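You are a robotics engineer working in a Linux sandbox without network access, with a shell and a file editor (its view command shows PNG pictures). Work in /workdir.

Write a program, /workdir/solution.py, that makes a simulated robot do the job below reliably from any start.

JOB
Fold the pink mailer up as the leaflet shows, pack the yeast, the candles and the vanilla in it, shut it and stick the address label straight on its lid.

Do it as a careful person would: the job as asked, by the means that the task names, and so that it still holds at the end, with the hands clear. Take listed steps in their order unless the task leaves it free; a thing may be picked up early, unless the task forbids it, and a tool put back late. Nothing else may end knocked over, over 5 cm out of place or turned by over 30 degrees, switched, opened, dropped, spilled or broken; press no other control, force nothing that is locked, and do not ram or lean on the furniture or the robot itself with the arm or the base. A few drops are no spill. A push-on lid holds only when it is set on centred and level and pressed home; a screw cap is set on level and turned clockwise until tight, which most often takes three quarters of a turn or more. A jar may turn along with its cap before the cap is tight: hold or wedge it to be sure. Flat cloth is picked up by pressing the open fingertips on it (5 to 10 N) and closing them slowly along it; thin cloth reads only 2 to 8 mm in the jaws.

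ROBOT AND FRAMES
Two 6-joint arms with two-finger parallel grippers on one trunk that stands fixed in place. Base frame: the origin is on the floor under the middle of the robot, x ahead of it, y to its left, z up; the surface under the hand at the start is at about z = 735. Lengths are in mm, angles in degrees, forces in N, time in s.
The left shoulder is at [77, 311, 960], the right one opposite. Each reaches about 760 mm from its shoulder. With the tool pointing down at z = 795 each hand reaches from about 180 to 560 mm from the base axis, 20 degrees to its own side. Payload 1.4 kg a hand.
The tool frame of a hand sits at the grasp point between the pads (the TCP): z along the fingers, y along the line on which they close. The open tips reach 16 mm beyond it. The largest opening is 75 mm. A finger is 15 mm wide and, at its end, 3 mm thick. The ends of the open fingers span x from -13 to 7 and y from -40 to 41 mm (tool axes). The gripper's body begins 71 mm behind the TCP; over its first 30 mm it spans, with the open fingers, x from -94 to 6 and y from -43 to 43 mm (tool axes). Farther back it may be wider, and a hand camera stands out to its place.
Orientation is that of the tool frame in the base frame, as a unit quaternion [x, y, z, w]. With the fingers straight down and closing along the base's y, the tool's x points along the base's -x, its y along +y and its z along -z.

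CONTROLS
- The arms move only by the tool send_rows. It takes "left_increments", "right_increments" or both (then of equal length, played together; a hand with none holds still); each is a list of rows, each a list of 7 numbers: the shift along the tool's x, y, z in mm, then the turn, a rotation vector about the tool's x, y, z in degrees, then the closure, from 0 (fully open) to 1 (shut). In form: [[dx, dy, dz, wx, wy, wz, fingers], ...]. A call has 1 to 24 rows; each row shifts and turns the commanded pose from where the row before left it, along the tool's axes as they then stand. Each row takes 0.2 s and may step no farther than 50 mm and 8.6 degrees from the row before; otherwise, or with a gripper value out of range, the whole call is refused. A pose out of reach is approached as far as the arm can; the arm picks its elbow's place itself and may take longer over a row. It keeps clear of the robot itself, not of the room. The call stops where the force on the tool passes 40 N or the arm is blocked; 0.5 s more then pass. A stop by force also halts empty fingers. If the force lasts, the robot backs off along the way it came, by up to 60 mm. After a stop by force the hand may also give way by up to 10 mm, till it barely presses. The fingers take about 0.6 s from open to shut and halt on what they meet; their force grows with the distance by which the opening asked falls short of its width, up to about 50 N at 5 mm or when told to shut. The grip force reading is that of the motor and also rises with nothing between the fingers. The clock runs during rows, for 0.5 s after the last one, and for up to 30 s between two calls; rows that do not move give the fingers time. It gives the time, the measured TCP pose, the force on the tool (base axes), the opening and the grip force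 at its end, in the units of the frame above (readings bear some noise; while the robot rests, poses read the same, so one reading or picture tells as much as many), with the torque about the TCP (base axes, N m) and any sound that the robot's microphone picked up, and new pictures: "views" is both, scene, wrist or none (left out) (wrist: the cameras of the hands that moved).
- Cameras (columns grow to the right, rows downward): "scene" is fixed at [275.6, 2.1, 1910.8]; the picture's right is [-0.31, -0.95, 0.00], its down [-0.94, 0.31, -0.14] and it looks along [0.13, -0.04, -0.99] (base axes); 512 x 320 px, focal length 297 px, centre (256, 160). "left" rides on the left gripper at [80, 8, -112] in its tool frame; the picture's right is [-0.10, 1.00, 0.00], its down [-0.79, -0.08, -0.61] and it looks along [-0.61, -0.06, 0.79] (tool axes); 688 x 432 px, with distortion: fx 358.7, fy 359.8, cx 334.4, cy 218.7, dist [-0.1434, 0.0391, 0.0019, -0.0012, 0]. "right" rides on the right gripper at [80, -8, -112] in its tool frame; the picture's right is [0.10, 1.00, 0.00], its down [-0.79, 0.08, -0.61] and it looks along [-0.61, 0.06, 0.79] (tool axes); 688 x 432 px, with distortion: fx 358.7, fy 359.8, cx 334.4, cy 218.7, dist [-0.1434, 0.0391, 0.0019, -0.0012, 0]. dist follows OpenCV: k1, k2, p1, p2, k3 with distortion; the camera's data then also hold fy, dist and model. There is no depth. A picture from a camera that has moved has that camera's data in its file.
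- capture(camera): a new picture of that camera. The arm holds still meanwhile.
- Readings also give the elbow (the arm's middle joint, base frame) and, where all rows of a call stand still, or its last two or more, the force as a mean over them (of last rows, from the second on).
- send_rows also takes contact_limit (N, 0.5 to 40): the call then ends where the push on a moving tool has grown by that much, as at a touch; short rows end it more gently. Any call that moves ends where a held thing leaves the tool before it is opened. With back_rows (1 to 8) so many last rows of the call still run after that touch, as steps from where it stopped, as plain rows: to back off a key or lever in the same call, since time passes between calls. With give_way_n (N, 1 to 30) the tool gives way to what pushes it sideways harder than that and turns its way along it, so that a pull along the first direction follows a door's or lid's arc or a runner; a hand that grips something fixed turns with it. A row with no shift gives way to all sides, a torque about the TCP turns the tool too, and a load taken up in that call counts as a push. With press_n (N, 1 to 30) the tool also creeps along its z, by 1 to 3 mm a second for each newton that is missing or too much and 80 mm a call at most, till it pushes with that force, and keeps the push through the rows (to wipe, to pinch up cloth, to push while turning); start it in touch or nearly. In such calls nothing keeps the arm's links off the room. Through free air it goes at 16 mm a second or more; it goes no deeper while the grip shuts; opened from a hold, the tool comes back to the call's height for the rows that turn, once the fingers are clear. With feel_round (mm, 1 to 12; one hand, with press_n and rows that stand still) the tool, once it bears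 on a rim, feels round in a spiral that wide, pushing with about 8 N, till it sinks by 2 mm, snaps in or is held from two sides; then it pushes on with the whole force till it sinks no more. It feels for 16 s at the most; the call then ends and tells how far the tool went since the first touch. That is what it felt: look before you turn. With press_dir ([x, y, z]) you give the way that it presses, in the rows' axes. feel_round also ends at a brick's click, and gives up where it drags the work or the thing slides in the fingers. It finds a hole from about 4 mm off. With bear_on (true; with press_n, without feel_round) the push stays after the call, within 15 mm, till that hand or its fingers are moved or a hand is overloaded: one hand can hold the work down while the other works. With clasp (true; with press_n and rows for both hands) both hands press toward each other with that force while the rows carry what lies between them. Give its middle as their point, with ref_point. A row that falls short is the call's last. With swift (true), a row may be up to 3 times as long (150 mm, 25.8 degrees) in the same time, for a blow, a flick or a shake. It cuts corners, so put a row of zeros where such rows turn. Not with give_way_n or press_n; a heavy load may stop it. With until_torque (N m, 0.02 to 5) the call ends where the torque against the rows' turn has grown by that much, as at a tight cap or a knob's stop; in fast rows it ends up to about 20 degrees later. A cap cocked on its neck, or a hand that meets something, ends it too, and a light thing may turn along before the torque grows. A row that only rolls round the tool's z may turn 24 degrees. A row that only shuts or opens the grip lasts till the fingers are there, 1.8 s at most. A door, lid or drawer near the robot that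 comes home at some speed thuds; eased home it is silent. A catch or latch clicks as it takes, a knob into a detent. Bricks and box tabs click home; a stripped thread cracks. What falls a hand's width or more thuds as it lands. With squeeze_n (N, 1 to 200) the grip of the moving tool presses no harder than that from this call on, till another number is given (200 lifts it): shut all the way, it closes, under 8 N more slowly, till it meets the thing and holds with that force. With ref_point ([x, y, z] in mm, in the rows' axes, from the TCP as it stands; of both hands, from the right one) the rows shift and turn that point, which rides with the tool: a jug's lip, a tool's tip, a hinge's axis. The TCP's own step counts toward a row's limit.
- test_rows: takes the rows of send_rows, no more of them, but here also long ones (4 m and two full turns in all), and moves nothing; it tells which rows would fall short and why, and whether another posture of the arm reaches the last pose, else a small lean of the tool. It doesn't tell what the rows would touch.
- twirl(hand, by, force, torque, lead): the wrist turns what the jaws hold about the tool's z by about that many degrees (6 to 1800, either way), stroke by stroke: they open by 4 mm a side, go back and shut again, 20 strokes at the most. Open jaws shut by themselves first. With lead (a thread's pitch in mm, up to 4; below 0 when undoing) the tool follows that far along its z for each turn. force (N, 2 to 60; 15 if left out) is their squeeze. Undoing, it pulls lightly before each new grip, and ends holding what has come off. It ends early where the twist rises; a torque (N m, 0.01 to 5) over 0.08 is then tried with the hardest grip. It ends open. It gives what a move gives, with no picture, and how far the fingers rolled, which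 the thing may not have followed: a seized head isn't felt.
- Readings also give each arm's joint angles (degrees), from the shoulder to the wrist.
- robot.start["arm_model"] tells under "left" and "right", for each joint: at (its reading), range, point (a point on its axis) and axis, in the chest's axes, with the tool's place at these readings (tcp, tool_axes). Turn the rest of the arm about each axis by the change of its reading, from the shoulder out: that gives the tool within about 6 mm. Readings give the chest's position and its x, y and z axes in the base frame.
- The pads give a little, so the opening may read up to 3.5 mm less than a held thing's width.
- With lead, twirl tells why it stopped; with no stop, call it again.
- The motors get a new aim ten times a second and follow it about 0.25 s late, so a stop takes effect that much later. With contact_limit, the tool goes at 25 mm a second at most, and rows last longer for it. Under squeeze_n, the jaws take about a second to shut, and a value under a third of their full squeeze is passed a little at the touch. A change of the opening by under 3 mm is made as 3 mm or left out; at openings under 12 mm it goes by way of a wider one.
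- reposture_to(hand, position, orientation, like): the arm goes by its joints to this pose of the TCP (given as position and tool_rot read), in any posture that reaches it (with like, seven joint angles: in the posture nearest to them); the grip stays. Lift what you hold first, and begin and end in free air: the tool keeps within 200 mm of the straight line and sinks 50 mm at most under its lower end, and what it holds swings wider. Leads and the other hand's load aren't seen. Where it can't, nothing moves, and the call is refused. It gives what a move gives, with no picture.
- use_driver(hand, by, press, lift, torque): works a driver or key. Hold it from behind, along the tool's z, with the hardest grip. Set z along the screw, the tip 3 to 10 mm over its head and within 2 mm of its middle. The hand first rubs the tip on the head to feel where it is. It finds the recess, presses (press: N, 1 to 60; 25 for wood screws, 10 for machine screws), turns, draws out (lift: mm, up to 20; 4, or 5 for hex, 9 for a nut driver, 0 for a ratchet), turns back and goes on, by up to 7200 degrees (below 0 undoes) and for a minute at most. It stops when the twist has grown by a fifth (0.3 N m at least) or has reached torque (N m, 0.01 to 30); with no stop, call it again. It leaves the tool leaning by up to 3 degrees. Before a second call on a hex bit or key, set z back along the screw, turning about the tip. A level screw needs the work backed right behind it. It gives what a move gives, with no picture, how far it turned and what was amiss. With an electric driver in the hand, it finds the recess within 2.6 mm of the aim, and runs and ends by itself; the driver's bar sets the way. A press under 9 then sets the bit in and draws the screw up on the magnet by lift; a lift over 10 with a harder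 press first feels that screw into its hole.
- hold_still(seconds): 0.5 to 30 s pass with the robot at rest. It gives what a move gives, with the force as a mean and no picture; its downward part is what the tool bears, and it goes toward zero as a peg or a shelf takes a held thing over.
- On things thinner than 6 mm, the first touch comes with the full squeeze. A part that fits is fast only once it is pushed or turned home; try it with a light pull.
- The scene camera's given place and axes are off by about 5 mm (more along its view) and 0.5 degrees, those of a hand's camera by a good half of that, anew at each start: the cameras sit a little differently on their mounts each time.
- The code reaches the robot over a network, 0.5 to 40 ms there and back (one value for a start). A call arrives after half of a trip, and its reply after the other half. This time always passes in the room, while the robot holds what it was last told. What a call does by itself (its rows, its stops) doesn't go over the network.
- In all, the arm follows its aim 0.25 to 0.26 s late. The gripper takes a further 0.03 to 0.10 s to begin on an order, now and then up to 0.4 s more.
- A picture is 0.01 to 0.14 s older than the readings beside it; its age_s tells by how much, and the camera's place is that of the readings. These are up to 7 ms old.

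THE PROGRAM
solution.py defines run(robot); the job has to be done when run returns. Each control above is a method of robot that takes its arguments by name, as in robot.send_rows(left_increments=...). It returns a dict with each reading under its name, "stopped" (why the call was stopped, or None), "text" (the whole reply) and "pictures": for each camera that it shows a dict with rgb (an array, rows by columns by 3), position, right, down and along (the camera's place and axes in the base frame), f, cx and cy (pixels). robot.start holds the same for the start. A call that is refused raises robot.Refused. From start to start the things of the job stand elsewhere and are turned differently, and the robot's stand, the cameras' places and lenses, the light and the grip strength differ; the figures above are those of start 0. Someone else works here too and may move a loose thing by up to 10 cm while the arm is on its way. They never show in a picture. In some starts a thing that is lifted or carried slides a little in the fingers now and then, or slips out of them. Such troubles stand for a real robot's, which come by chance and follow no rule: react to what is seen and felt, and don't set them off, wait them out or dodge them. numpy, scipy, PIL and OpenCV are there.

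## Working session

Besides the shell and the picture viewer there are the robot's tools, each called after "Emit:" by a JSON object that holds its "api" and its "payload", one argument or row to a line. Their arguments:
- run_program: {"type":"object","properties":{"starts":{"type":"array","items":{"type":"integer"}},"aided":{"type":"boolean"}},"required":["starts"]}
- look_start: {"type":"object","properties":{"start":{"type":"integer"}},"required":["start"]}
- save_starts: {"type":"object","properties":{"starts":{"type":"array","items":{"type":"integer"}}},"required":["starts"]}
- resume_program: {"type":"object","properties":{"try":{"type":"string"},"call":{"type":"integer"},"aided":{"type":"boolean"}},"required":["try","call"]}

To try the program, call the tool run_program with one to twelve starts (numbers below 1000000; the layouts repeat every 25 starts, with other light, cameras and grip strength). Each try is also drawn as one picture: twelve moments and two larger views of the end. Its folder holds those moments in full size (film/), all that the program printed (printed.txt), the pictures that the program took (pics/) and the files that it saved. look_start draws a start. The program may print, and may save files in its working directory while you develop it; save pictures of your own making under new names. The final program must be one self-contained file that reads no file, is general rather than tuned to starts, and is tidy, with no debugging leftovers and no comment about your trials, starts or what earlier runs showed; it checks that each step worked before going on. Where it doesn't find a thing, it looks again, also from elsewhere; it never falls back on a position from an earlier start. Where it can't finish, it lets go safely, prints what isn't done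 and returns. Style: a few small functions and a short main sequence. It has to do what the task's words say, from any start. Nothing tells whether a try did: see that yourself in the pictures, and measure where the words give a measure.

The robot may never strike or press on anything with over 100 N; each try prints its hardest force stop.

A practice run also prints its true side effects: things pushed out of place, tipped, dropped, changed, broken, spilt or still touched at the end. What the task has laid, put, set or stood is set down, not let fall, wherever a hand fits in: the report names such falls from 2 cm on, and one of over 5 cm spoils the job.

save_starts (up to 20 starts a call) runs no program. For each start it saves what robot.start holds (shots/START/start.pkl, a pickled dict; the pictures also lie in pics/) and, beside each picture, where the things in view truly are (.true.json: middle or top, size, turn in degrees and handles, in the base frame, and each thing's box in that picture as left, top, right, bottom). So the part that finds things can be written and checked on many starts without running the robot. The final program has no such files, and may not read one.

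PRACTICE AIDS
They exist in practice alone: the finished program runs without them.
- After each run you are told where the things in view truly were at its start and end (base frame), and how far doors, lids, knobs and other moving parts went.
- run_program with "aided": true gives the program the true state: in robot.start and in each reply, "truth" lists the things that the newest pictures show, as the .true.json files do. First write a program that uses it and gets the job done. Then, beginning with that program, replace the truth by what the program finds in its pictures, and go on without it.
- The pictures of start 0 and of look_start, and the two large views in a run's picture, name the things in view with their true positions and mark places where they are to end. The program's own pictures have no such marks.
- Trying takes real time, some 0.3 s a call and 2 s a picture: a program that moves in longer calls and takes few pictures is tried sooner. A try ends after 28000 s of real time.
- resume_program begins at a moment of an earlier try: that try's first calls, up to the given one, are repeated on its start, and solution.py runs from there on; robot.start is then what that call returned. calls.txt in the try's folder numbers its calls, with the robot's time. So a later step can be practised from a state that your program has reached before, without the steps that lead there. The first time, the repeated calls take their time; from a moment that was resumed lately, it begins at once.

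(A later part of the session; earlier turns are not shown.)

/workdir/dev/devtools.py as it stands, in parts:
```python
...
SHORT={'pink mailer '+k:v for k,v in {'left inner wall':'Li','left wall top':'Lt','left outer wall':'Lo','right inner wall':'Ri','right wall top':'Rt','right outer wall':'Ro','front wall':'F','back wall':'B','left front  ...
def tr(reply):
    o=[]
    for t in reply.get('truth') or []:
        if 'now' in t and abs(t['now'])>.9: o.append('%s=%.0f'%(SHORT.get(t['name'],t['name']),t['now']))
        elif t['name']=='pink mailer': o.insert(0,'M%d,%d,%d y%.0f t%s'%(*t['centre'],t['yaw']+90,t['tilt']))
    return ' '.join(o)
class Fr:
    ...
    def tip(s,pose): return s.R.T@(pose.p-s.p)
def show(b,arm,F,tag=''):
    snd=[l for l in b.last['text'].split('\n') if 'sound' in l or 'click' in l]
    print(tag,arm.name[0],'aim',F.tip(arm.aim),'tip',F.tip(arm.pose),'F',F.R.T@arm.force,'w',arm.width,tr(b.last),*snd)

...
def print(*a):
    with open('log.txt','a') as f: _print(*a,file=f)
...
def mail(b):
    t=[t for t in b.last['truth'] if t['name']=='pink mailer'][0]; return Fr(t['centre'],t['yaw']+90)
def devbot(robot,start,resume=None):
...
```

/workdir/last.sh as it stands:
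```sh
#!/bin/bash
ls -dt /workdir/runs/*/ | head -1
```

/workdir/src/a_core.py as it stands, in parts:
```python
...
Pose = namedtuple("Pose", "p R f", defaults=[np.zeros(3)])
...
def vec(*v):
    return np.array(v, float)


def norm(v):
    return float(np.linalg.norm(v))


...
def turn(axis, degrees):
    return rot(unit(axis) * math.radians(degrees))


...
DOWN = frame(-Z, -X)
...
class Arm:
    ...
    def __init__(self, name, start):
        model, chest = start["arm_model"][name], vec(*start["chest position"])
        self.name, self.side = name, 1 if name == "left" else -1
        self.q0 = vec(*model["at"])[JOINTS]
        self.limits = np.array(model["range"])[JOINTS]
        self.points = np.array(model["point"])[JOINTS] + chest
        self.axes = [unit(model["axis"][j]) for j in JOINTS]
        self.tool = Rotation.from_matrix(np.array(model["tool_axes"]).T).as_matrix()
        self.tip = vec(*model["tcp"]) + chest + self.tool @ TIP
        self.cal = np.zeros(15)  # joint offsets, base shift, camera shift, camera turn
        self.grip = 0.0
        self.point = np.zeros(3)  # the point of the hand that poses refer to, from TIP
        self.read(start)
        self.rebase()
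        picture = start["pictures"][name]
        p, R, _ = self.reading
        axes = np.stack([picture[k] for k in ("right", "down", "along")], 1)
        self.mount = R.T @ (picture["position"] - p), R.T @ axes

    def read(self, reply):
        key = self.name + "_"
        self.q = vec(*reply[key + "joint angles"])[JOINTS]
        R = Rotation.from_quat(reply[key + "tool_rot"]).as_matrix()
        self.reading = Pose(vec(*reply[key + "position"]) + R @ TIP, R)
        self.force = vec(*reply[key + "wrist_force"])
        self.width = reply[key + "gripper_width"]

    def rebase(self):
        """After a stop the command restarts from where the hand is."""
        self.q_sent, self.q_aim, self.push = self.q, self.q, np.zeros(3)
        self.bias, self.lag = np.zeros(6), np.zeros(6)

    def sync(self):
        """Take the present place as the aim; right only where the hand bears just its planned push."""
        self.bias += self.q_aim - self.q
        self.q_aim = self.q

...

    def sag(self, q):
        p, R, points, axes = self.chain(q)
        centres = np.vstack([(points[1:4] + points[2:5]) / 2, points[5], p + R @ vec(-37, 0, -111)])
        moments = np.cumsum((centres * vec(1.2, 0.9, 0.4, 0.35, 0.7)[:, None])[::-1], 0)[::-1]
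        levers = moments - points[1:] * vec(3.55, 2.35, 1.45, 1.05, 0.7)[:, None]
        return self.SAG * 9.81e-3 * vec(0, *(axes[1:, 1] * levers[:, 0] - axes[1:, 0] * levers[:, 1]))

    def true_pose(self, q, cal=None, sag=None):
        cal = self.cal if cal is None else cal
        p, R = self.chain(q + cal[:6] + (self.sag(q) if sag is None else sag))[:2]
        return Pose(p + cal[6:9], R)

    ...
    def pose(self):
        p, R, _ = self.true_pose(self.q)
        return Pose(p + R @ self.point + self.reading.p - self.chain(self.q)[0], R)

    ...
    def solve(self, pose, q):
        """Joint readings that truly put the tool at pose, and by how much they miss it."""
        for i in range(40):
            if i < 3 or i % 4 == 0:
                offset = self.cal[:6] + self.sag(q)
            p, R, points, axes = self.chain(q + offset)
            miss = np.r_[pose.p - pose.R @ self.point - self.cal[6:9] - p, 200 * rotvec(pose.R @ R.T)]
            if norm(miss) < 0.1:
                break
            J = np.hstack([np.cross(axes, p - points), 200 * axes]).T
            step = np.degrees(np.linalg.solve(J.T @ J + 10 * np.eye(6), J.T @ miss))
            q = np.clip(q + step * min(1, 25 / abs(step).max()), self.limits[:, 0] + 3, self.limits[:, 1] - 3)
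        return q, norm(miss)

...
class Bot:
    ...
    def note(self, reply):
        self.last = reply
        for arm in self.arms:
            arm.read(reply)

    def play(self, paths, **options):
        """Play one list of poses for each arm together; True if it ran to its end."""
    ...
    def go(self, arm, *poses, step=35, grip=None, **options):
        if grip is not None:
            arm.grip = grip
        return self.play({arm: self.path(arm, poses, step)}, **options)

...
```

Emit:
{"api": "resume_program", "payload": {
  "try": "014_start17",
  "call": 43,
  "aided": true
}}

```text
start 17: the program ran to its end; ended at 205 s after 41 calls; force stops 0; side effects: mo box is still touched; mo box front is still touched; picture: runs/015_start17/film.png
truly, at the start (base frame, mm): pink mailer middle [386.0, -38.0, 736.0], turned -91.0 degrees; yeast middle [507.0, 184.0, 745.0], turned 140.0 degrees; pink mailer inside top [390.0, -38.0, 738.0], turned -91.0 degrees; candles middle [479.0, 285.0, 744.0], turned 82.0 degrees; vanilla middle [474.0, 392.0, 744.0], turned 102.0 degrees; address label middle [432.0, -404.0, 810.0], turned -98.0 degrees; pink mailer left inner wall middle [389.0, 170.0, 736.0], turned to 0.0 degrees (shut 90.0, open 0.0); pink mailer left wall top middle [388.0, 133.0, 736.0], turned to 0.0 degrees (shut 90.0, open 0.0); pink mailer left outer wall middle [388.0, 95.0, 736.0], turned to 0.0 degrees (shut 90.0, open 0.0); pink mailer left front ear middle [293.0, 86.0, 736.0], turned to -0.0 degrees (shut 90.0, open 0.0); pink mailer left back ear middle [482.0, 83.0, 736.0], turned to 0.0 degrees (shut 90.0, open 0.0); label feeder middle [472.0, -409.0, 772.0], turned -98.0 degrees; pink mailer left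 lid wing middle [578.0, 72.0, 736.0], turned to 0.0 degrees (shut 90.0, open 0.0); pink mailer front wall middle [290.0, -37.0, 736.0], turned to 0.0 degrees (shut 90.0, open 0.0); pink mailer back wall middle [482.0, -40.0, 736.0], turned to -0.0 degrees (shut 90.0, open 0.0); pink mailer right inner wall middle [383.0, -246.0, 736.0], turned to 0.0 degrees (shut 90.0, open 0.0)
truly, at the end (base frame, mm): pink mailer middle [423.0, -37.0, 736.0], turned -88.0 degrees; yeast middle [520.0, 187.0, 745.0], turned 142.0 degrees; pink mailer inside top [427.0, -37.0, 738.0], turned -88.0 degrees; candles middle [479.0, 285.0, 744.0], turned 82.0 degrees; vanilla middle [474.0, 392.0, 744.0], turned 102.0 degrees; address label middle [432.0, -404.0, 810.0], turned -98.0 degrees; pink mailer front wall middle [328.0, -40.0, 739.0], turned to 3.6 degrees (shut 90.0, open 0.0); pink mailer right front ear middle [332.0, -163.0, 739.0], turned to -0.0 degrees (shut 90.0, open 0.0); pink mailer back wall middle [519.0, -35.0, 737.0], turned to 0.0 degrees (shut 90.0, open 0.0); pink mailer right outer wall middle [427.0, -170.0, 737.0], turned to 0.3 degrees (shut 90.0, open 0.0); pink mailer left outer wall middle [419.0, 96.0, 737.0], turned to 0.1 degrees (shut 90.0, open 0.0); pink mailer left back ear middle [514.0, 88.0, 737.0], turned to 0.0 degrees (shut 90.0, open 0.0); pink mailer right wall top middle [429.0, -208.0, 737.0], turned to 0.0 degrees (shut 90.0, open 0.0); pink mailer left front ear middle [325.0, 82.0, 739.0], turned to -0.0 degrees (shut 90.0, open 0.0); pink mailer left wall top middle [418.0, 133.0, 737.0], turned to -0.1 degrees (shut 90.0, open 0.0); pink mailer right back ear middle [522.0, -157.0, 737.0], turned to 0.3 degrees (shut 90.0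, open 0.0)
truly, parts that move: pink mailer left inner wall turns from 90 (shut) to 0 (open) degrees: 0 at the start, 0 to 0 on the way, -0 at the end; pink mailer left wall top turns from 90 (shut) to 0 (open) degrees: 0 at the start, -0.1 to 0 on the way, -0.1 at the end; pink mailer left outer wall turns from 90 (shut) to 0 (open) degrees: 0 at the start, 0 to 0.2 on the way, 0.1 at the end; pink mailer left front ear turns from 90 (shut) to 0 (open) degrees: -0 at the start, -0 to -0 on the way, -0 at the end; pink mailer left back ear turns from 90 (shut) to 0 (open) degrees: 0 at the start, 0 to 0 on the way, 0 at the end; pink mailer left lid wing turns from 90 (shut) to 0 (open) degrees: 0 at the start, 0 to 0 on the way, 0 at the end; pink mailer front wall turns from 90 (shut) to 0 (open) degrees: 0 at the start, 0 to 95.4 on the way, 3.6 at the end; pink mailer back wall turns from 90 (shut) to 0 (open) degrees: -0 at the start, -0 to 0.6 on the way, 0 at the end
```

```bash
cd /workdir && cat $(./last.sh)/log.txt
```

```text
resume 91.0 91.0
[ 0.   0.4 -0.9]
[ 0.  -0.6 -0.8]
 l aim [-0.  5.  3.] tip [-4.2  8.3 -4.4] F [-0.2  0.1 24.9] w 0.0 M423,-37,736 y2 t0 F=20
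 r aim [-126.9  -60.     7.6] tip [-123.7  -59.1   10.1] F [-5.7 -1.5  0.4] w 75.1 M423,-37,736 y2 t0 F=21
30 r aim [-122.   -60.    18.7] tip [-103.8  -56.3   29.3] F [-5.4 -2.1  1.5] w 75.1 M423,-37,736 y2 t0 F=44
45 r aim [-111.4  -60.    33.2] tip [-74.5 -56.2  48.4] F [-3.4 -1.3 -2.1] w 75.1 M423,-37,736 y2 t0 F=74
60 r aim [-97.3 -60.   44.5] tip [-61.  -54.8  55.3] F [-5.7 -0.8 -0.5] w 75.1 M423,-37,736 y2 t0 F=91
back r aim [-126.9  -60.     7.7] tip [-125.7  -59.5    7.9] F [-1.1  0.6  1. ] w 75.1 M423,-37,736 y2 t0 F=46
rest r aim [-126.9  -60.     7.7] tip [-125.7  -59.5    7.9] F [-0.7 -0.5  0.9] w 75.1 M423,-37,736 y2 t0 F=46
30 r aim [-122.   -60.    18.7] tip [-72.3 -49.7  37.4] F [-3.2 -0.9 -2.6] w 75.1 M423,-37,736 y2 t0 F=73
45 r aim [-111.4  -60.    33.2] tip [-68.2 -50.1  47.5] F [-2.9  0.  -2.2] w 75.1 M423,-37,736 y2 t0 F=81
60 r aim [-97.3 -60.   44.5] tip [-56.8 -51.1  58.4] F [-4.6 -0.6 -0.6] w 75.1 M423,-37,736 y2 t0 F=95
75 r aim [-80.8 -60.   51.7] tip [-19.7 -48.   76.1] F [-0.9 -0.5 -0.1] w 75.1 M423,-37,736 y2 t0 F=54
90 r aim [-63.  -60.   54.4] tip [  6.7 -49.7  82.4] F [-0.8 -0.9 -0.4] w 75.1 M423,-37,736 y2 t0 F=54
held r aim [-63.  -60.   54.4] tip [  6.7 -49.7  82.4] F [-0.7 -0.4 -0.1] w 75.1 M423,-37,736 y2 t0 F=54
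back r aim [-126.9  -60.     7.7] tip [-114.6  -57.4   11.9] F [ 1.  -0.6  2.9] w 74.9 M423,-37,736 y2 t0 F=5
rest r aim [-126.9  -60.     7.7] tip [-114.6  -57.5   12. ] F [ 0.7 -0.6  1.8] w 74.9 M423,-37,736 y2 t0 F=5
30 r aim [-122.   -60.    18.7] tip [-48.3 -39.5  50.8] F [ 0.9 -0.3 -1.2] w 75.1 M423,-37,736 y2 t0 F=21
45 r aim [-111.4  -60.    33.2] tip [-35.6 -39.4  67.3] F [-0.1 -0.2  0.5] w 75.1 M423,-37,736 y2 t0 F=21
60 r aim [-97.3 -60.   44.5] tip [-21.9 -44.3  77.4] F [-1.6 -1.3 -0.3] w 75.1 M423,-37,736 y2 t0 F=21
75 r aim [-80.8 -60.   51.7] tip [ -8.4 -47.6  82.5] F [-1.5 -1.2 -0.3] w 75.1 M423,-37,736 y2 t0 F=21
90 r aim [-63.  -60.   54.4] tip [  7.9 -51.7  82.2] F [-1.9 -0.3  0.7] w 75.1 M423,-37,736 y2 t0 F=21
105 r aim [-45.1 -60.   52.5] tip [ 27.  -53.7  79.7] F [-2.  -0.1  1. ] w 75.1 M423,-37,736 y2 t0 F=21
120 r aim [-28.3 -60.   46. ] tip [ 42.9 -54.3  74.3] F [-0.7 -0.7 -0.1] w 75.1 M423,-37,736 y2 t0 F=21
back r aim [-126.9  -60.     7.7] tip [-118.7  -55.4   10.9] F [1.2 0.1 0.8] w 74.9 M423,-37,736 y2 t0 F=4
rest r aim [-126.9  -60.     7.7] tip [-118.7  -55.4   11. ] F [ 0.7 -0.7  2.1] w 74.9 M423,-37,736 y2 t0 F=4
```

```bash
cd /workdir
grep -n hold_still runs/015_start17/calls.txt
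cat > dev/e8.py <<'EOF'
def ang(b,n): return [t for t in b.last['truth'] if t['name']=='pink mailer '+n][0]['now']
def run(robot):
    b=devbot(robot,17,'015_start17'); L,R=b.arms; F=mail(b)
    T0=turn(Z,90)@DOWN; T=turn(Y,-10)@turn(X,25)@T0; y=-60
    def P(a,f):
        t=math.radians(a); n=vec(math.sin(t),0,math.cos(t)); d=vec(-math.cos(t),0,math.sin(t))
        return F(vec(-61.5,y,1.5)+69*d-n*1.5+vec(0,0,-22),T,vec(1,0,-.6*max(0,-math.cos(t)))*f)
    for top,wait in((85,30),(85,30),(110,0),(110,30)):
        b.go(R,*[P(a,min(3.5,(a-40)*.1)) for a in range(40,top+1,5)],step=8); show(b,R,F,top)
        if wait: b.note(robot.hold_still(seconds=wait)); show(b,R,F,'held')
        b.go(R,*[P(a,0) for a in range(top,39,-10)],step=8); show(b,R,F,'back')
        b.note(robot.hold_still(seconds=10)); show(b,R,F,'rest')
EOF
cat src/a_core.py dev/devtools.py dev/e8.py > solution.py
```

```text
17:17 29.7 s hold_still
18:18 40.2 s hold_still
43:43 91.0 s hold_still
55:55 123.8 s hold_still
66:66 156.8 s hold_still
68:68 171.5 s hold_still
84:84 204.8 s hold_still
```

Emit:
{"api": "resume_program", "payload": {
  "try": "015_start17",
  "call": 55,
  "aided": true
}}

```text
start 17: the program ran to its end; ended at 283 s after 15 calls; force stops 0; side effects: mo box is still touched; picture: runs/016_start17/film.png
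truly, at the start (base frame, mm): pink mailer middle [386.0, -38.0, 736.0], turned -91.0 degrees; yeast middle [507.0, 184.0, 745.0], turned 140.0 degrees; pink mailer inside top [390.0, -38.0, 738.0], turned -91.0 degrees; candles middle [479.0, 285.0, 744.0], turned 82.0 degrees; vanilla middle [474.0, 392.0, 744.0], turned 102.0 degrees; address label middle [432.0, -404.0, 810.0], turned -98.0 degrees; pink mailer left inner wall middle [389.0, 170.0, 736.0], turned to 0.0 degrees (shut 90.0, open 0.0); pink mailer left wall top middle [388.0, 133.0, 736.0], turned to 0.0 degrees (shut 90.0, open 0.0); pink mailer left outer wall middle [388.0, 95.0, 736.0], turned to 0.0 degrees (shut 90.0, open 0.0); pink mailer left front ear middle [293.0, 86.0, 736.0], turned to -0.0 degrees (shut 90.0, open 0.0); pink mailer left back ear middle [482.0, 83.0, 736.0], turned to 0.0 degrees (shut 90.0, open 0.0); label feeder middle [472.0, -409.0, 772.0], turned -98.0 degrees; pink mailer left lid wing middle [578.0, 72.0, 736.0], turned to 0.0 degrees (shut 90.0, open 0.0); pink mailer front wall middle [290.0, -37.0, 736.0], turned to 0.0 degrees (shut 90.0, open 0.0); pink mailer back wall middle [482.0, -40.0, 736.0], turned to -0.0 degrees (shut 90.0, open 0.0); pink mailer right inner wall middle [383.0, -246.0, 736.0], turned to 0.0 degrees (shut 90.0, open 0.0)
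truly, at the end (base frame, mm): pink mailer middle [424.0, -37.0, 736.0], turned -88.0 degrees; yeast middle [520.0, 187.0, 745.0], turned 142.0 degrees; pink mailer inside top [428.0, -37.0, 738.0], turned -88.0 degrees; candles middle [479.0, 285.0, 744.0], turned 82.0 degrees; vanilla middle [474.0, 392.0, 744.0], turned 102.0 degrees; address label middle [432.0, -404.0, 810.0], turned -98.0 degrees; pink mailer right front ear middle [355.0, -162.0, 768.0], turned to -0.0 degrees (shut 90.0, open 0.0); pink mailer front wall middle [350.0, -40.0, 769.0], turned to 69.6 degrees (shut 90.0, open 0.0); pink mailer back wall middle [520.0, -34.0, 737.0], turned to 0.0 degrees (shut 90.0, open 0.0); pink mailer right outer wall middle [428.0, -170.0, 737.0], turned to 0.3 degrees (shut 90.0, open 0.0); pink mailer left outer wall middle [419.0, 95.0, 737.0], turned to 0.1 degrees (shut 90.0, open 0.0); pink mailer left front ear middle [347.0, 83.0, 768.0], turned to -0.0 degrees (shut 90.0, open 0.0); pink mailer right wall top middle [429.0, -208.0, 737.0], turned to 0.0 degrees (shut 90.0, open 0.0); pink mailer left back ear middle [514.0, 88.0, 737.0], turned to 0.0 degrees (shut 90.0, open 0.0); pink mailer left wall top middle [418.0, 133.0, 737.0], turned to -0.1 degrees (shut 90.0, open 0.0); pink mailer right back ear middle [522.0, -157.0, 737.0], turned to 0.3 degrees (shut 90.0, open 0.0)
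truly, parts that move: pink mailer left inner wall turns from 90 (shut) to 0 (open) degrees: 0 at the start, 0 to 0 on the way, -0 at the end; pink mailer left wall top turns from 90 (shut) to 0 (open) degrees: 0 at the start, -0.1 to 0 on the way, -0.1 at the end; pink mailer left outer wall turns from 90 (shut) to 0 (open) degrees: 0 at the start, 0 to 0.1 on the way, 0.1 at the end; pink mailer left front ear turns from 90 (shut) to 0 (open) degrees: -0 at the start, -0 to -0 on the way, -0 at the end; pink mailer left back ear turns from 90 (shut) to 0 (open) degrees: 0 at the start, 0 to 0 on the way, 0 at the end; pink mailer left lid wing turns from 90 (shut) to 0 (open) degrees: 0 at the start, 0 to 0 on the way, 0 at the end; pink mailer front wall turns from 90 (shut) to 0 (open) degrees: 0 at the start, 0 to 118.2 on the way, 69.6 at the end; pink mailer back wall turns from 90 (shut) to 0 (open) degrees: -0 at the start, -0 to -0 on the way, 0 at the end
```

```bash
cd /workdir && cat $(./last.sh)/log.txt
```

```text
resume 123.8 123.8
85 r aim [-69.  -60.   48.1] tip [-67.2 -58.9  47.6] F [-4.4  1.2 -1.6] w 75.1 M423,-37,736 y2 t0 F=83
held r aim [-69.  -60.   48.1] tip [-67.1 -59.   47.7] F [-4.2 -0.2 -0.1] w 75.1 M423,-37,736 y2 t0 F=83
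back r aim [-111.4  -60.    27.3] tip [-109.7  -58.8   28.5] F [1.4 0.1 0.5] w 75.1 M423,-37,736 y2 t0 F=46
rest r aim [-111.4  -60.    27.3] tip [-109.7  -58.7   28.6] F [1.1 0.3 0.1] w 75.1 M423,-37,736 y2 t0 F=46
85 r aim [-69.  -60.   48.1] tip [-66.3 -58.2  47.5] F [-4.1 -0.2 -2.9] w 75.1 M423,-37,736 y2 t0 F=84
held r aim [-69.  -60.   48.1] tip [-66.2 -58.2  47.6] F [-4.2 -0.3 -0.4] w 75.1 M424,-37,736 y2 t0 F=84
back r aim [-111.4  -60.    27.3] tip [-109.3  -59.1   28.8] F [ 0.4 -0.8  0.5] w 75.1 M424,-37,736 y2 t0 F=46
rest r aim [-111.4  -60.    27.3] tip [-109.3  -59.    28.9] F [ 0.5 -0.1  0.1] w 75.1 M424,-37,736 y2 t0 F=46
110 r aim [-39.3 -60.   44.9] tip [-41.3 -59.2  44.2] F [-5.9  0.7  0.4] w 75.1 M424,-37,736 y2 t0 F=117
back r aim [-115.4  -60.    22.8] tip [-113.8  -59.3   23. ] F [ 0.2 -0.2  1. ] w 75.1 M424,-37,736 y2 t0 F=58
rest r aim [-115.4  -60.    22.8] tip [-113.8  -59.3   22.9] F [-1.2  0.6  0.9] w 75.1 M424,-37,736 y2 t0 F=58
110 r aim [-39.3 -60.   44.9] tip [-39.2 -57.7  45.5] F [-5.7  1.2  1.2] w 75.1 M424,-37,736 y2 t0 F=118
held r aim [-39.3 -60.   44.9] tip [-39.1 -57.7  45.7] F [-4.3  0.4  1.2] w 75.1 M424,-37,736 y2 t0 F=118
back r aim [-115.4  -60.    22.8] tip [-113.   -59.    24.1] F [-0.2 -0.2  0.9] w 75.1 M424,-37,736 y2 t0 F=70
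rest r aim [-115.4  -60.    22.8] tip [-113.1  -59.    24.2] F [0.5 0.5 0.8] w 75.1 M424,-37,736 y2 t0 F=70
```

```bash
cd /workdir && tail -1 runs/016_start17/calls.txt
cat > dev/e8.py <<'EOF'
def ang(b,n): return [t for t in b.last['truth'] if t['name']=='pink mailer '+n][0]['now']
def run(robot):
    b=devbot(robot,17,'016_start17'); L,R=b.arms; F=mail(b)
    H=turn(X,-40)@DOWN
    b.go(L,F((0,5,15),H),F((50,25,15),H),F((50,25,0),H),F((50,25,0),H,(0,0,-25)),step=8)
    T0=turn(Z,90)@DOWN; T=turn(Y,-20)@turn(X,25)@T0; y=-60
    b.go(R,F((-125,y,100),T)); R.point=np.zeros(3); b.go(R,F((-125,y,100),T),grip=1); b.go(R,F((-110,y,45),T))
    def P(a,f,off=4):
        t=math.radians(a); n=vec(math.sin(t),0,math.cos(t)); d=vec(-math.cos(t),0,math.sin(t))
        return F(vec(-61.5,y,1.5)+52*d-n*off,turn(Y,-20*min(1,max(0,(150-a)/60)))@turn(X,25)@T0,n*f)
    for top,wait in((118,0),(135,0),(135,0),(135,30),(150,0),(165,0),(175,0),(175,30)):
        b.go(R,*[P(a,min(5.5,(a-60)*.1)) for a in range(60,top+1,5)],step=8); show(b,R,F,top)
        if wait: b.note(robot.hold_still(seconds=wait)); show(b,R,F,'held')
        b.go(R,*[P(a,0,4+max(0,100-a)*.2) for a in range(top,54,-5)],step=8); print('back',tr(b.last))
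        b.note(robot.hold_still(seconds=10)); print('rest',tr(b.last))
EOF
cat src/a_core.py dev/devtools.py dev/e8.py > solution.py
```

```text
70 282.8 s hold_still
```

Emit:
{"api": "resume_program", "payload": {
  "try": "016_start17",
  "call": 70,
  "aided": true
}}

```text
start 17: the program ran to its end; ended at 517 s after 36 calls; force stops 0; side effects: mo box is still touched; mo box front is still touched; picture: runs/017_start17/film.png
truly, at the start (base frame, mm): pink mailer middle [386.0, -38.0, 736.0], turned -91.0 degrees; yeast middle [507.0, 184.0, 745.0], turned 140.0 degrees; pink mailer inside top [390.0, -38.0, 738.0], turned -91.0 degrees; candles middle [479.0, 285.0, 744.0], turned 82.0 degrees; vanilla middle [474.0, 392.0, 744.0], turned 102.0 degrees; address label middle [432.0, -404.0, 810.0], turned -98.0 degrees; pink mailer left inner wall middle [389.0, 170.0, 736.0], turned to 0.0 degrees (shut 90.0, open 0.0); pink mailer left wall top middle [388.0, 133.0, 736.0], turned to 0.0 degrees (shut 90.0, open 0.0); pink mailer left outer wall middle [388.0, 95.0, 736.0], turned to 0.0 degrees (shut 90.0, open 0.0); pink mailer left front ear middle [293.0, 86.0, 736.0], turned to -0.0 degrees (shut 90.0, open 0.0); pink mailer left back ear middle [482.0, 83.0, 736.0], turned to 0.0 degrees (shut 90.0, open 0.0); label feeder middle [472.0, -409.0, 772.0], turned -98.0 degrees; pink mailer left lid wing middle [578.0, 72.0, 736.0], turned to 0.0 degrees (shut 90.0, open 0.0); pink mailer front wall middle [290.0, -37.0, 736.0], turned to 0.0 degrees (shut 90.0, open 0.0); pink mailer back wall middle [482.0, -40.0, 736.0], turned to -0.0 degrees (shut 90.0, open 0.0); pink mailer right inner wall middle [383.0,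 -246.0, 736.0], turned to 0.0 degrees (shut 90.0, open 0.0)
truly, at the end (base frame, mm): pink mailer middle [424.0, -38.0, 736.0], turned -88.0 degrees; yeast middle [520.0, 187.0, 745.0], turned 142.0 degrees; pink mailer inside top [428.0, -37.0, 738.0], turned -88.0 degrees; candles middle [479.0, 285.0, 744.0], turned 82.0 degrees; vanilla middle [474.0, 392.0, 744.0], turned 102.0 degrees; address label middle [432.0, -404.0, 810.0], turned -98.0 degrees; pink mailer back wall middle [520.0, -34.0, 737.0], turned to 0.0 degrees (shut 90.0, open 0.0); pink mailer right front ear middle [345.0, -163.0, 762.0], turned to -0.0 degrees (shut 90.0, open 0.0); pink mailer front wall middle [340.0, -40.0, 763.0], turned to 49.8 degrees (shut 90.0, open 0.0); pink mailer left back ear middle [514.0, 88.0, 737.0], turned to 0.0 degrees (shut 90.0, open 0.0); pink mailer left outer wall middle [419.0, 95.0, 737.0], turned to 0.0 degrees (shut 90.0, open 0.0); pink mailer right outer wall middle [428.0, -170.0, 737.0], turned to 0.2 degrees (shut 90.0, open 0.0); pink mailer lid middle [614.0, -31.0, 737.0], turned to -0.0 degrees (shut 90.0, open 0.0); pink mailer left wall top middle [418.0, 133.0, 737.0], turned to -0.1 degrees (shut 90.0, open 0.0); pink mailer right wall top middle [429.0, -208.0, 737.0], turned to 0.0 degrees (shut 90.0, open 0.0); pink mailer left lid wing middle [611.0, 81.0, 737.0], turned to 0.0 degrees (shut 90.0, open 0.0)
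truly, parts that move: pink mailer left inner wall turns from 90 (shut) to 0 (open) degrees: 0 at the start, 0 to 0 on the way, 0 at the end; pink mailer left wall top turns from 90 (shut) to 0 (open) degrees: 0 at the start, -0.1 to 0 on the way, -0.1 at the end; pink mailer left outer wall turns from 90 (shut) to 0 (open) degrees: 0 at the start, 0 to 0.1 on the way, 0 at the end; pink mailer left front ear turns from 90 (shut) to 0 (open) degrees: -0 at the start, -0 to -0 on the way, -0 at the end; pink mailer left back ear turns from 90 (shut) to 0 (open) degrees: 0 at the start, 0 to 0 on the way, 0 at the end; pink mailer left lid wing turns from 90 (shut) to 0 (open) degrees: 0 at the start, 0 to 0 on the way, 0 at the end; pink mailer front wall turns from 90 (shut) to 0 (open) degrees: 0 at the start, 0 to 129.6 on the way, 49.8 at the end; pink mailer back wall turns from 90 (shut) to 0 (open) degrees: -0 at the start, -0 to -0 on the way, 0 at the end
```

```bash
cd /workdir && cat $(./last.sh)/log.txt
```

```text
resume 282.8 282.8
118 r aim [-43.1 -60.   50.3] tip [-21.3 -57.3  57.7] F [-4.1 -0.5  1.6] w 0.0 M424,-38,737 y2 t0 F=130
back M424,-38,736 y2 t0 F=72
rest M424,-38,736 y2 t0 F=72
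135 r aim [-27.6 -60.   41.1] tip [ -2.1 -62.2  44.7] F [-1.7 -0.2  0.4] w 0.0 M424,-38,736 y2 t0 F=72
back M424,-38,736 y2 t0 F=48
rest M424,-38,736 y2 t0 F=48
135 r aim [-27.6 -60.   41.1] tip [ -1.5 -61.1  44.7] F [-2.1 -0.3  0.6] w 0.0 M424,-38,736 y2 t0 F=57
back M424,-38,736 y2 t0 F=49
rest M424,-38,736 y2 t0 F=49
135 r aim [-27.6 -60.   41.1] tip [ -1.8 -61.4  44.3] F [-1.2  0.   0.5] w 0.0 M424,-38,736 y2 t0 F=57
held r aim [-27.6 -60.   41.1] tip [ -1.7 -61.4  44.3] F [-1.8 -1.   0.1] w 0.0 M424,-38,736 y2 t0 F=57
back M424,-38,736 y2 t0 F=49
rest M424,-38,736 y2 t0 F=49
150 r aim [-18.5 -60.   31. ] tip [ -1.9 -63.5  26.4] F [-3.1 -0.4  1.5] w 0.0 M424,-38,736 y2 t0 F=57
back M424,-38,736 y2 t0 F=49
rest M424,-38,736 y2 t0 F=49
165 r aim [-12.3 -60.   18.8] tip [ -3.9 -64.2  11.2] F [-2.9  0.2  1.3] w 0.0 M424,-38,736 y2 t0 F=57
back M424,-38,736 y2 t0 F=49
rest M424,-38,736 y2 t0 F=49
175 r aim [-10.1 -60.   10. ] tip [ -7.4 -63.9   5.7] F [-1.5 -1.8  3. ] w 0.0 M424,-38,736 y2 t0 F=57
back M424,-38,736 y2 t0 F=49
rest M424,-38,736 y2 t0 F=49
175 r aim [-10.1 -60.   10. ] tip [ -7.3 -63.5   5.4] F [-2.4 -0.4  2.8] w 0.0 M424,-38,736 y2 t0 F=57
held r aim [-10.1 -60.   10. ] tip [ -7.3 -63.4   5.5] F [-1.8 -0.2  3.1] w 0.0 M424,-38,736 y2 t0 F=57
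back M424,-38,736 y2 t0 F=50
rest M424,-38,736 y2 t0 F=50
```

```bash
cd /workdir
cat > dev/e8.py <<'EOF'
def ang(b,n): return [t for t in b.last['truth'] if t['name']=='pink mailer '+n][0]['now']
def run(robot):
    b=devbot(robot,17,'016_start17'); L,R=b.arms; F=mail(b)
    H=turn(X,-40)@DOWN
    b.go(L,F((0,5,15),H),F((50,25,15),H),F((50,25,0),H),F((50,25,0),H,(0,0,-25)),step=8)
    T0=turn(Z,90)@DOWN; T=turn(Y,-25)@turn(X,25)@T0; y=-60
    b.go(R,F((-125,y,100),T)); R.point=np.zeros(3); b.go(R,F((-125,y,100),T),grip=1); b.go(R,F((-105,y,35),T))
    def P(a,f,off=4):
        t=math.radians(a); n=vec(math.sin(t),0,math.cos(t)); d=vec(-math.cos(t),0,math.sin(t))
        return F(vec(-61.5,y,1.5)+48*d-n*off,turn(Y,-25*min(1,max(0,(150-a)/60)))@turn(X,25)@T0,n*f)
    for top,wait in((135,0),(150,0),(165,0),(175,0),(175,30)):
        b.go(R,*[P(a,min(4,(a-60)*.08)) for a in range(65,111,5)],step=8)
        for a in [*range(120,top,15),top]: R.sync(); b.go(R,P(a,4),step=6)
        show(b,R,F,top)
        if wait: b.note(robot.hold_still(seconds=wait)); show(b,R,F,'held')
        R.bias*=0
        b.go(R,*[P(a,max(0,(a-90)*.04),4+max(0,100-a)*.2) for a in range(top,64,-5)],step=8); print('back',tr(b.last))
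        b.note(robot.hold_still(seconds=5)); print('rest',tr(b.last))
EOF
cat src/a_core.py dev/devtools.py dev/e8.py > solution.py
```

```text
(no output)
```

Emit:
{"api": "resume_program", "payload": {
  "try": "016_start17",
  "call": 70,
  "aided": true
}}

```text
start 17: the program ran to its end; ended at 412 s after 40 calls; force stops 0; side effects: mo box is still touched; picture: runs/018_start17/film.png
truly, at the start (base frame, mm): pink mailer middle [386.0, -38.0, 736.0], turned -91.0 degrees; yeast middle [507.0, 184.0, 745.0], turned 140.0 degrees; pink mailer inside top [390.0, -38.0, 738.0], turned -91.0 degrees; candles middle [479.0, 285.0, 744.0], turned 82.0 degrees; vanilla middle [474.0, 392.0, 744.0], turned 102.0 degrees; address label middle [432.0, -404.0, 810.0], turned -98.0 degrees; pink mailer left inner wall middle [389.0, 170.0, 736.0], turned to 0.0 degrees (shut 90.0, open 0.0); pink mailer left wall top middle [388.0, 133.0, 736.0], turned to 0.0 degrees (shut 90.0, open 0.0); pink mailer left outer wall middle [388.0, 95.0, 736.0], turned to 0.0 degrees (shut 90.0, open 0.0); pink mailer left front ear middle [293.0, 86.0, 736.0], turned to -0.0 degrees (shut 90.0, open 0.0); pink mailer left back ear middle [482.0, 83.0, 736.0], turned to 0.0 degrees (shut 90.0, open 0.0); label feeder middle [472.0, -409.0, 772.0], turned -98.0 degrees; pink mailer left lid wing middle [578.0, 72.0, 736.0], turned to 0.0 degrees (shut 90.0, open 0.0); pink mailer front wall middle [290.0, -37.0, 736.0], turned to 0.0 degrees (shut 90.0, open 0.0); pink mailer back wall middle [482.0, -40.0, 736.0], turned to -0.0 degrees (shut 90.0, open 0.0); pink mailer right inner wall middle [383.0, -246.0, 736.0], turned to 0.0 degrees (shut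 90.0, open 0.0)
truly, at the end (base frame, mm): pink mailer middle [424.0, -38.0, 736.0], turned -88.0 degrees; yeast middle [520.0, 187.0, 745.0], turned 142.0 degrees; pink mailer inside top [428.0, -37.0, 738.0], turned -88.0 degrees; candles middle [479.0, 285.0, 744.0], turned 82.0 degrees; vanilla middle [474.0, 392.0, 744.0], turned 102.0 degrees; address label middle [432.0, -404.0, 810.0], turned -98.0 degrees; pink mailer back wall middle [520.0, -34.0, 737.0], turned to 0.0 degrees (shut 90.0, open 0.0); pink mailer right front ear middle [351.0, -155.0, 771.0], turned to -42.8 degrees (shut 90.0, open 0.0); pink mailer front wall middle [366.0, -40.0, 771.0], turned to 95.9 degrees (shut 90.0, open 0.0); pink mailer left back ear middle [514.0, 88.0, 737.0], turned to 0.0 degrees (shut 90.0, open 0.0); pink mailer left outer wall middle [419.0, 95.0, 737.0], turned to 0.0 degrees (shut 90.0, open 0.0); pink mailer right outer wall middle [428.0, -170.0, 737.0], turned to 0.0 degrees (shut 90.0, open 0.0); pink mailer lid middle [614.0, -31.0, 737.0], turned to -0.0 degrees (shut 90.0, open 0.0); pink mailer left wall top middle [418.0, 133.0, 737.0], turned to -0.1 degrees (shut 90.0, open 0.0); pink mailer right wall top middle [430.0, -208.0, 737.0], turned to 0.0 degrees (shut 90.0, open 0.0); pink mailer left front ear middle [343.0, 75.0, 771.0], turned to -42.8 degrees (shut 90.0, open 0.0)
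truly, parts that move: pink mailer left inner wall turns from 90 (shut) to 0 (open) degrees: 0 at the start, 0 to 0 on the way, 0 at the end; pink mailer left wall top turns from 90 (shut) to 0 (open) degrees: 0 at the start, -0.1 to 0 on the way, -0.1 at the end; pink mailer left outer wall turns from 90 (shut) to 0 (open) degrees: 0 at the start, 0 to 0.1 on the way, 0 at the end; pink mailer left front ear turns from 90 (shut) to 0 (open) degrees: -0 at the start, -74.9 to -0 on the way, -42.8 at the end; pink mailer left back ear turns from 90 (shut) to 0 (open) degrees: 0 at the start, 0 to 0 on the way, 0 at the end; pink mailer left lid wing turns from 90 (shut) to 0 (open) degrees: 0 at the start, 0 to 0 on the way, 0 at the end; pink mailer front wall turns from 90 (shut) to 0 (open) degrees: 0 at the start, 0 to 160.1 on the way, 95.9 at the end; pink mailer back wall turns from 90 (shut) to 0 (open) degrees: -0 at the start, -0 to -0 on the way, 0 at the end
```

```bash
cd /workdir && cat $(./last.sh)/log.txt
```

```text
resume 282.8 282.8
135 r aim [-30.4 -60.   38.3] tip [-40.  -61.   34.8] F [-5.2  0.6  1.7] w 0.0 M423,-38,736 y2 t0 F=130
back M423,-38,736 y2 t0 F=73
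rest M423,-38,736 y2 t0 F=73
150 r aim [-21.9 -60.   29. ] tip [-34.7 -59.9  31.8] F [-6.3 -1.   7.2] w 0.0 M424,-38,736 y2 t0 eRF=-3 F=136 eLF=-3
back M424,-38,736 y2 t0 eRF=-1 F=77 eLF=-1
rest M424,-38,736 y2 t0 eRF=-1 F=77 eLF=-1
165 r aim [-16.2 -60.   17.8] tip [-37.9 -61.5  24.9] F [-7.9 -1.1 11.6] w 0.0 M424,-38,736 y2 t0 eRF=-9 F=139 eLF=-9
back M424,-38,736 y2 t0 eRF=-1 F=80 eLF=-1
rest M424,-38,736 y2 t0 eRF=-1 F=80 eLF=-1
175 r aim [-14.  -60.    9.7] tip [-34.8 -63.6  21.5] F [-8.4 -4.1 19.6] w 0.0 M424,-38,736 y2 t0 eRF=-26 F=146 eLF=-26
back M424,-38,736 y2 t0 eRF=-10 F=84 eLF=-10
rest M424,-38,736 y2 t0 eRF=-10 F=84 eLF=-10
175 r aim [-14.  -60.    9.7] tip [-29.3 -61.9  22.1] F [-10.6  -3.5  21.3] w 0.0 M424,-38,736 y2 t0 eRF=-38 F=150 eLF=-38
held r aim [-14.  -60.    9.7] tip [-26.3 -61.9  16.9] F [-8.7 -2.3 17.5] w 0.0 M424,-38,736 y2 t0 eRF=-75 F=160 eLF=-75
back M424,-38,736 y2 t0 eRF=-43 F=96 eLF=-43
rest M424,-38,736 y2 t0 eRF=-43 F=96 eLF=-43
```

```bash
cd /workdir
python - <<'EOF'
s=open('src/a_core.py').read()
s=s.replace('''    def sag(self, q):
''','''    def sag(self, q, push=np.zeros(3)):
        """How far the links give, unread, under their weight and the tips' push."""
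''')
s=s.replace('''        return self.SAG * 9.81e-3 * vec(0, *(axes[1:, 1] * levers[:, 0] - axes[1:, 0] * levers[:, 1]))
''','''        weight = 9.81 * vec(0, *(axes[1:, 1] * levers[:, 0] - axes[1:, 0] * levers[:, 1]))
        return self.SAG * 1e-3 * (weight - np.cross(axes, p + R @ self.point - points) @ push)
''')
s=s.replace("(self.sag(q) if sag is None else sag)","(self.sag(q, self.push) if sag is None else sag)")
s=s.replace("offset = self.cal[:6] + self.sag(q)","offset = self.cal[:6] + self.sag(q, pose.f)")
s=s.replace("""        self.read(start)
        self.rebase()""","""        self.read(start)
        self.rebase()""")
open('src/a_core.py','w').write(s)
EOF
cat >> dev/devtools.py <<'EOF'
def ang(b,n):
    v=[t['now'] for t in b.last['truth'] if SHORT.get(t['name'])==n]
    return v[0] if v else None
def land(b,arm,pose,up=12):
    above=Pose(pose.p+Z*up,pose.R)
    for i in range(3):
        b.go(arm,above,pose,step=12 if i else 35); e=arm.pose.p-pose.p; arm.sync()
        if norm(e)<1.3: break
    print('land',i,e)
def pinch(b,arm,F,hinge,e,L,Rv,top,gap=3,squeeze=22,press=26,marks=()):
    e=vec(*e,0); sg=np.sign(Rv[:,1]@e); w=min(75,L+gap+3); ax=np.cross(e,Z)
    arm.point=vec(0,-sg*w/2,0); A=vec(*hinge,3)+e*(L+gap-w); T=turn(ax,-2.5)@Rv
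    b.go(arm,F(A+Z*90,T),grip=1-w/75); land(b,arm,F(A+Z*6,T))
    b.go(arm,F(A,T),F(A,T,(0,0,-press)),step=4); show(b,arm,F)
    arm.grip=1; b.play({arm:[arm.aim]*5},squeeze_n=squeeze); show(b,arm,F)
    arm.point=vec(0,-sg*arm.width/2,0); A[:2]=F.tip(arm.aim)[:2]
    for a in (*marks,top):
        b.go(arm,F(A,turn(ax,a)@Rv,(0,0,-press)),step=3); show(b,arm,F,a)
        if arm.width<L-15: break
    arm.grip=0; b.play({arm:[arm.aim]*2},squeeze_n=200)
    T=turn(ax,a)@Rv
    b.go(arm,F(A,T),F(A-T[:,2]*30,T),F(A-T[:,2]*30+Z*90,Rv),step=15); show(b,arm,F,'end')
EOF
cat > dev/e9.py <<'EOF'
def run(robot):
    b=devbot(robot,17); L,R=b.arms; F=mail(b)
    Rv=turn(X,15)@turn(Z,90)@DOWN
    pinch(b,R,F,(61.5,-112),(1,0),65.5,Rv,60,marks=(15,30,45))
    F=mail(b)
    pinch(b,R,F,(0,-174),(0,-1),67,turn(Y,-15)@DOWN,40,marks=(20,))
    F=mail(b)
    pinch(b,R,F,(-61.5,-50),(-1,0),69,Rv,40,marks=(20,))
EOF
cat src/a_core.py dev/devtools.py dev/e9.py > solution.py
```

```text
(no output)
```

Emit:
{"api": "run_program", "payload": {
  "starts": [17],
  "aided": true
}}

```text
start 17: the program crashed; ended at 75 s after 28 calls; force stops 2, the hardest at 42 N; side effects: mo box is still touched; picture: runs/019_start17/film.png
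truly, at the start (base frame, mm): pink mailer middle [386.0, -38.0, 736.0], turned -91.0 degrees; yeast middle [507.0, 184.0, 745.0], turned 140.0 degrees; pink mailer inside top [390.0, -38.0, 738.0], turned -91.0 degrees; candles middle [479.0, 285.0, 744.0], turned 82.0 degrees; vanilla middle [474.0, 392.0, 744.0], turned 102.0 degrees; address label middle [432.0, -404.0, 810.0], turned -98.0 degrees; pink mailer left inner wall middle [389.0, 170.0, 736.0], turned to 0.0 degrees (shut 90.0, open 0.0); pink mailer left wall top middle [388.0, 133.0, 736.0], turned to 0.0 degrees (shut 90.0, open 0.0); pink mailer left outer wall middle [388.0, 95.0, 736.0], turned to 0.0 degrees (shut 90.0, open 0.0); pink mailer left front ear middle [293.0, 86.0, 736.0], turned to -0.0 degrees (shut 90.0, open 0.0); pink mailer left back ear middle [482.0, 83.0, 736.0], turned to 0.0 degrees (shut 90.0, open 0.0); label feeder middle [472.0, -409.0, 772.0], turned -98.0 degrees; pink mailer left lid wing middle [578.0, 72.0, 736.0], turned to 0.0 degrees (shut 90.0, open 0.0); pink mailer front wall middle [290.0, -37.0, 736.0], turned to 0.0 degrees (shut 90.0, open 0.0); pink mailer back wall middle [482.0, -40.0, 736.0], turned to -0.0 degrees (shut 90.0, open 0.0); pink mailer right inner wall middle [383.0, -246.0, 736.0], turned to 0.0 degrees (shut 90.0, open 0.0)
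truly, at the end (base frame, mm): pink mailer middle [379.0, -38.0, 736.0], turned -95.0 degrees; yeast middle [507.0, 184.0, 745.0], turned 140.0 degrees; pink mailer inside top [383.0, -39.0, 738.0], turned -95.0 degrees; candles middle [479.0, 285.0, 744.0], turned 82.0 degrees; vanilla middle [474.0, 392.0, 744.0], turned 102.0 degrees; address label middle [432.0, -404.0, 810.0], turned -98.0 degrees; pink mailer front wall middle [284.0, -31.0, 737.0], turned to 0.0 degrees (shut 90.0, open 0.0); pink mailer right front ear middle [275.0, -153.0, 737.0], turned to 0.7 degrees (shut 90.0, open 0.0); pink mailer right outer wall middle [369.0, -171.0, 737.0], turned to 0.1 degrees (shut 90.0, open 0.0); pink mailer left front ear middle [295.0, 91.0, 737.0], turned to 0.1 degrees (shut 90.0, open 0.0); pink mailer right inner wall middle [363.0, -245.0, 744.0], turned to 12.8 degrees (shut 90.0, open 0.0); pink mailer back wall middle [474.0, -46.0, 746.0], turned to 16.5 degrees (shut 90.0, open 0.0); pink mailer right back ear middle [463.0, -168.0, 746.0], turned to -0.5 degrees (shut 90.0, open 0.0); pink mailer left outer wall middle [390.0, 94.0, 737.0], turned to 0.0 degrees (shut 90.0, open 0.0); pink mailer left inner wall middle [396.0, 169.0, 737.0], turned to 0.0 degrees (shut 90.0, open 0.0); pink mailer left wall top middle [393.0, 132.0, 737.0], turned to -0.0 degrees (shut 90.0, open 0.0)
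truly, parts that move: pink mailer left inner wall turns from 90 (shut) to 0 (open) degrees: 0 at the start, 0 to 0 on the way, 0 at the end; pink mailer left wall top turns from 90 (shut) to 0 (open) degrees: 0 at the start, 0 to 0 on the way, -0 at the end; pink mailer left outer wall turns from 90 (shut) to 0 (open) degrees: 0 at the start, 0 to 0 on the way, 0 at the end; pink mailer left front ear turns from 90 (shut) to 0 (open) degrees: -0 at the start, -0 to 0.1 on the way, 0.1 at the end; pink mailer left back ear turns from 90 (shut) to 0 (open) degrees: 0 at the start, 0 to 0 on the way, 0 at the end; pink mailer left lid wing turns from 90 (shut) to 0 (open) degrees: 0 at the start, 0 to 0 on the way, 0 at the end; pink mailer front wall turns from 90 (shut) to 0 (open) degrees: 0 at the start, 0 to 2 on the way, 0 at the end; pink mailer back wall turns from 90 (shut) to 0 (open) degrees: -0 at the start, -0 to 58.1 on the way, 16.5 at the end
Traceback (most recent call last):
  File "solution.py", line 293, in run
    pinch(b,R,F,(-61.5,-50),(-1,0),69,Rv,40,marks=(20,))
    ~~~~~^^^^^^^^^^^^^^^^^^^^^^^^^^^^^^^^^^^^^^^^^^^^^^^
  File "solution.py", line 281, in pinch
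    b.go(arm,F(A,turn(ax,a)@Rv,(0,0,-press)),step=3); show(b,arm,F,a)
    ~~~~^^^^^^^^^^^^^^^^^^^^^^^^^^^^^^^^^^^^^^^^^^^^
  File "solution.py", line 215, in go
    return self.play({arm: self.path(arm, poses, step)}, **options)
           ~~~~~~~~~^^^^^^^^^^^^^^^^^^^^^^^^^^^^^^^^^^^^^^^^^^^^^^^
  File "solution.py", line 201, in play
    raise Failed("stopped")
<run_path>.Failed: stopped
```

```bash
cd /workdir && cat $(./last.sh)/log.txt
```

```text
land 1 [ 0.5 -0.7 -0.1]
 r aim [  58.5 -112.     3. ] tip [  57.  -114.7    6.8] F [-7.5 -0.6 28.9] w 70.4 M386,-39,737 y-1 t0
 r aim [  58.5 -112.     3. ] tip [  59.  -114.9    7.3] F [-2.2 -0.1 30.1] w 63.4 M384,-40,737 y1 t0
15 r aim [  62.9 -112.     3. ] tip [  63.8 -113.8    6.6] F [ 1.1  1.7 25.5] w 61.4 M384,-40,737 y1 t0 eRB=4 B=15
30 r aim [  62.9 -112.     3. ] tip [  62.5 -115.4    3.8] F [-0.3  0.3 27.1] w 61.0 M384,-40,737 y1 t0 eRB=4 B=30
45 r aim [  62.9 -112.     3. ] tip [  64.  -116.8    5.7] F [-6.9 -2.4 35.9] w 61.2 M384,-40,737 y1 t0 eRB=3 B=44
STOP stopped in row 6 (right hand): the force on the tool passed its limit at 40 N (the readings are from after the stop); the commanded pose is now the measured one []
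60 r aim [  62.9 -117.7    9.1] tip [  63.3 -117.9    9.6] F [-0.   0.2  1.8] w 61.2 M386,-42,739 y1 t2 eRB=3 B=58 F=2
end r aim [  37.8 -119.7  107.5] tip [  36.6 -122.1   93. ] F [-2.3 -0.1 -1.6] w 75.1 M377,-41,737 y-4 t0 B=16 lid=-1
land 2 [ 2.9  0.1 -1.9]
 r aim [  -0. -171.    3.] tip [  -2.2 -173.1    3.6] F [ 0.4  5.3 28.2] w 74.7 M377,-41,736 y-4 t0 B=16
 r aim [  -0. -171.    3.] tip [  -2.2 -174.4    3.8] F [ 0.   0.9 28.3] w 65.3 M377,-43,737 y-4 t0 B=16
20 r aim [  -0.1 -175.1    3. ] tip [  -0.5 -177.7    4.4] F [-1.6 -1.9 29. ] w 63.7 M377,-43,737 y-4 t0 Ri=21 B=16 F=1
40 r aim [  -0.  -175.1    3. ] tip [   0.6 -179.2    9.4] F [ 0.3 -0.8 30.7] w 62.3 M377,-43,737 y-4 t0 Ri=42 B=16 F=1
end r aim [  -7.8 -156.5  115.2] tip [   0.3 -155.8  110.4] F [ 1.   0.9 -1.3] w 75.1 M378,-38,737 y-5 t0 Ri=13 B=16
land 2 [0.8 1.6 1.7]
STOP None ["right hand out of reach, approached as far as the arm can: row 12 (row 12: the arm would meet the robot's body; short by 6.0 mm and 1.0 degrees)"]
 r aim [-64.5 -56.    2.7] tip [-64.4 -56.5   2.8] F [-0.4  0.8 23.4] w 75.1 M378,-38,737 y-5 t0 F=1 Ri=13 B=16
 r aim [-64.5 -56.    2.7] tip [-63.8 -55.4   2.8] F [-2.7 -0.5 25.3] w 69.5 M377,-38,737 y-5 t0 F=1 Ri=13 B=16
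STOP stopped in row 7 (right hand): the force on the tool passed its limit at 42 N (the readings are from after the stop); the commanded pose is now the measured one []
```

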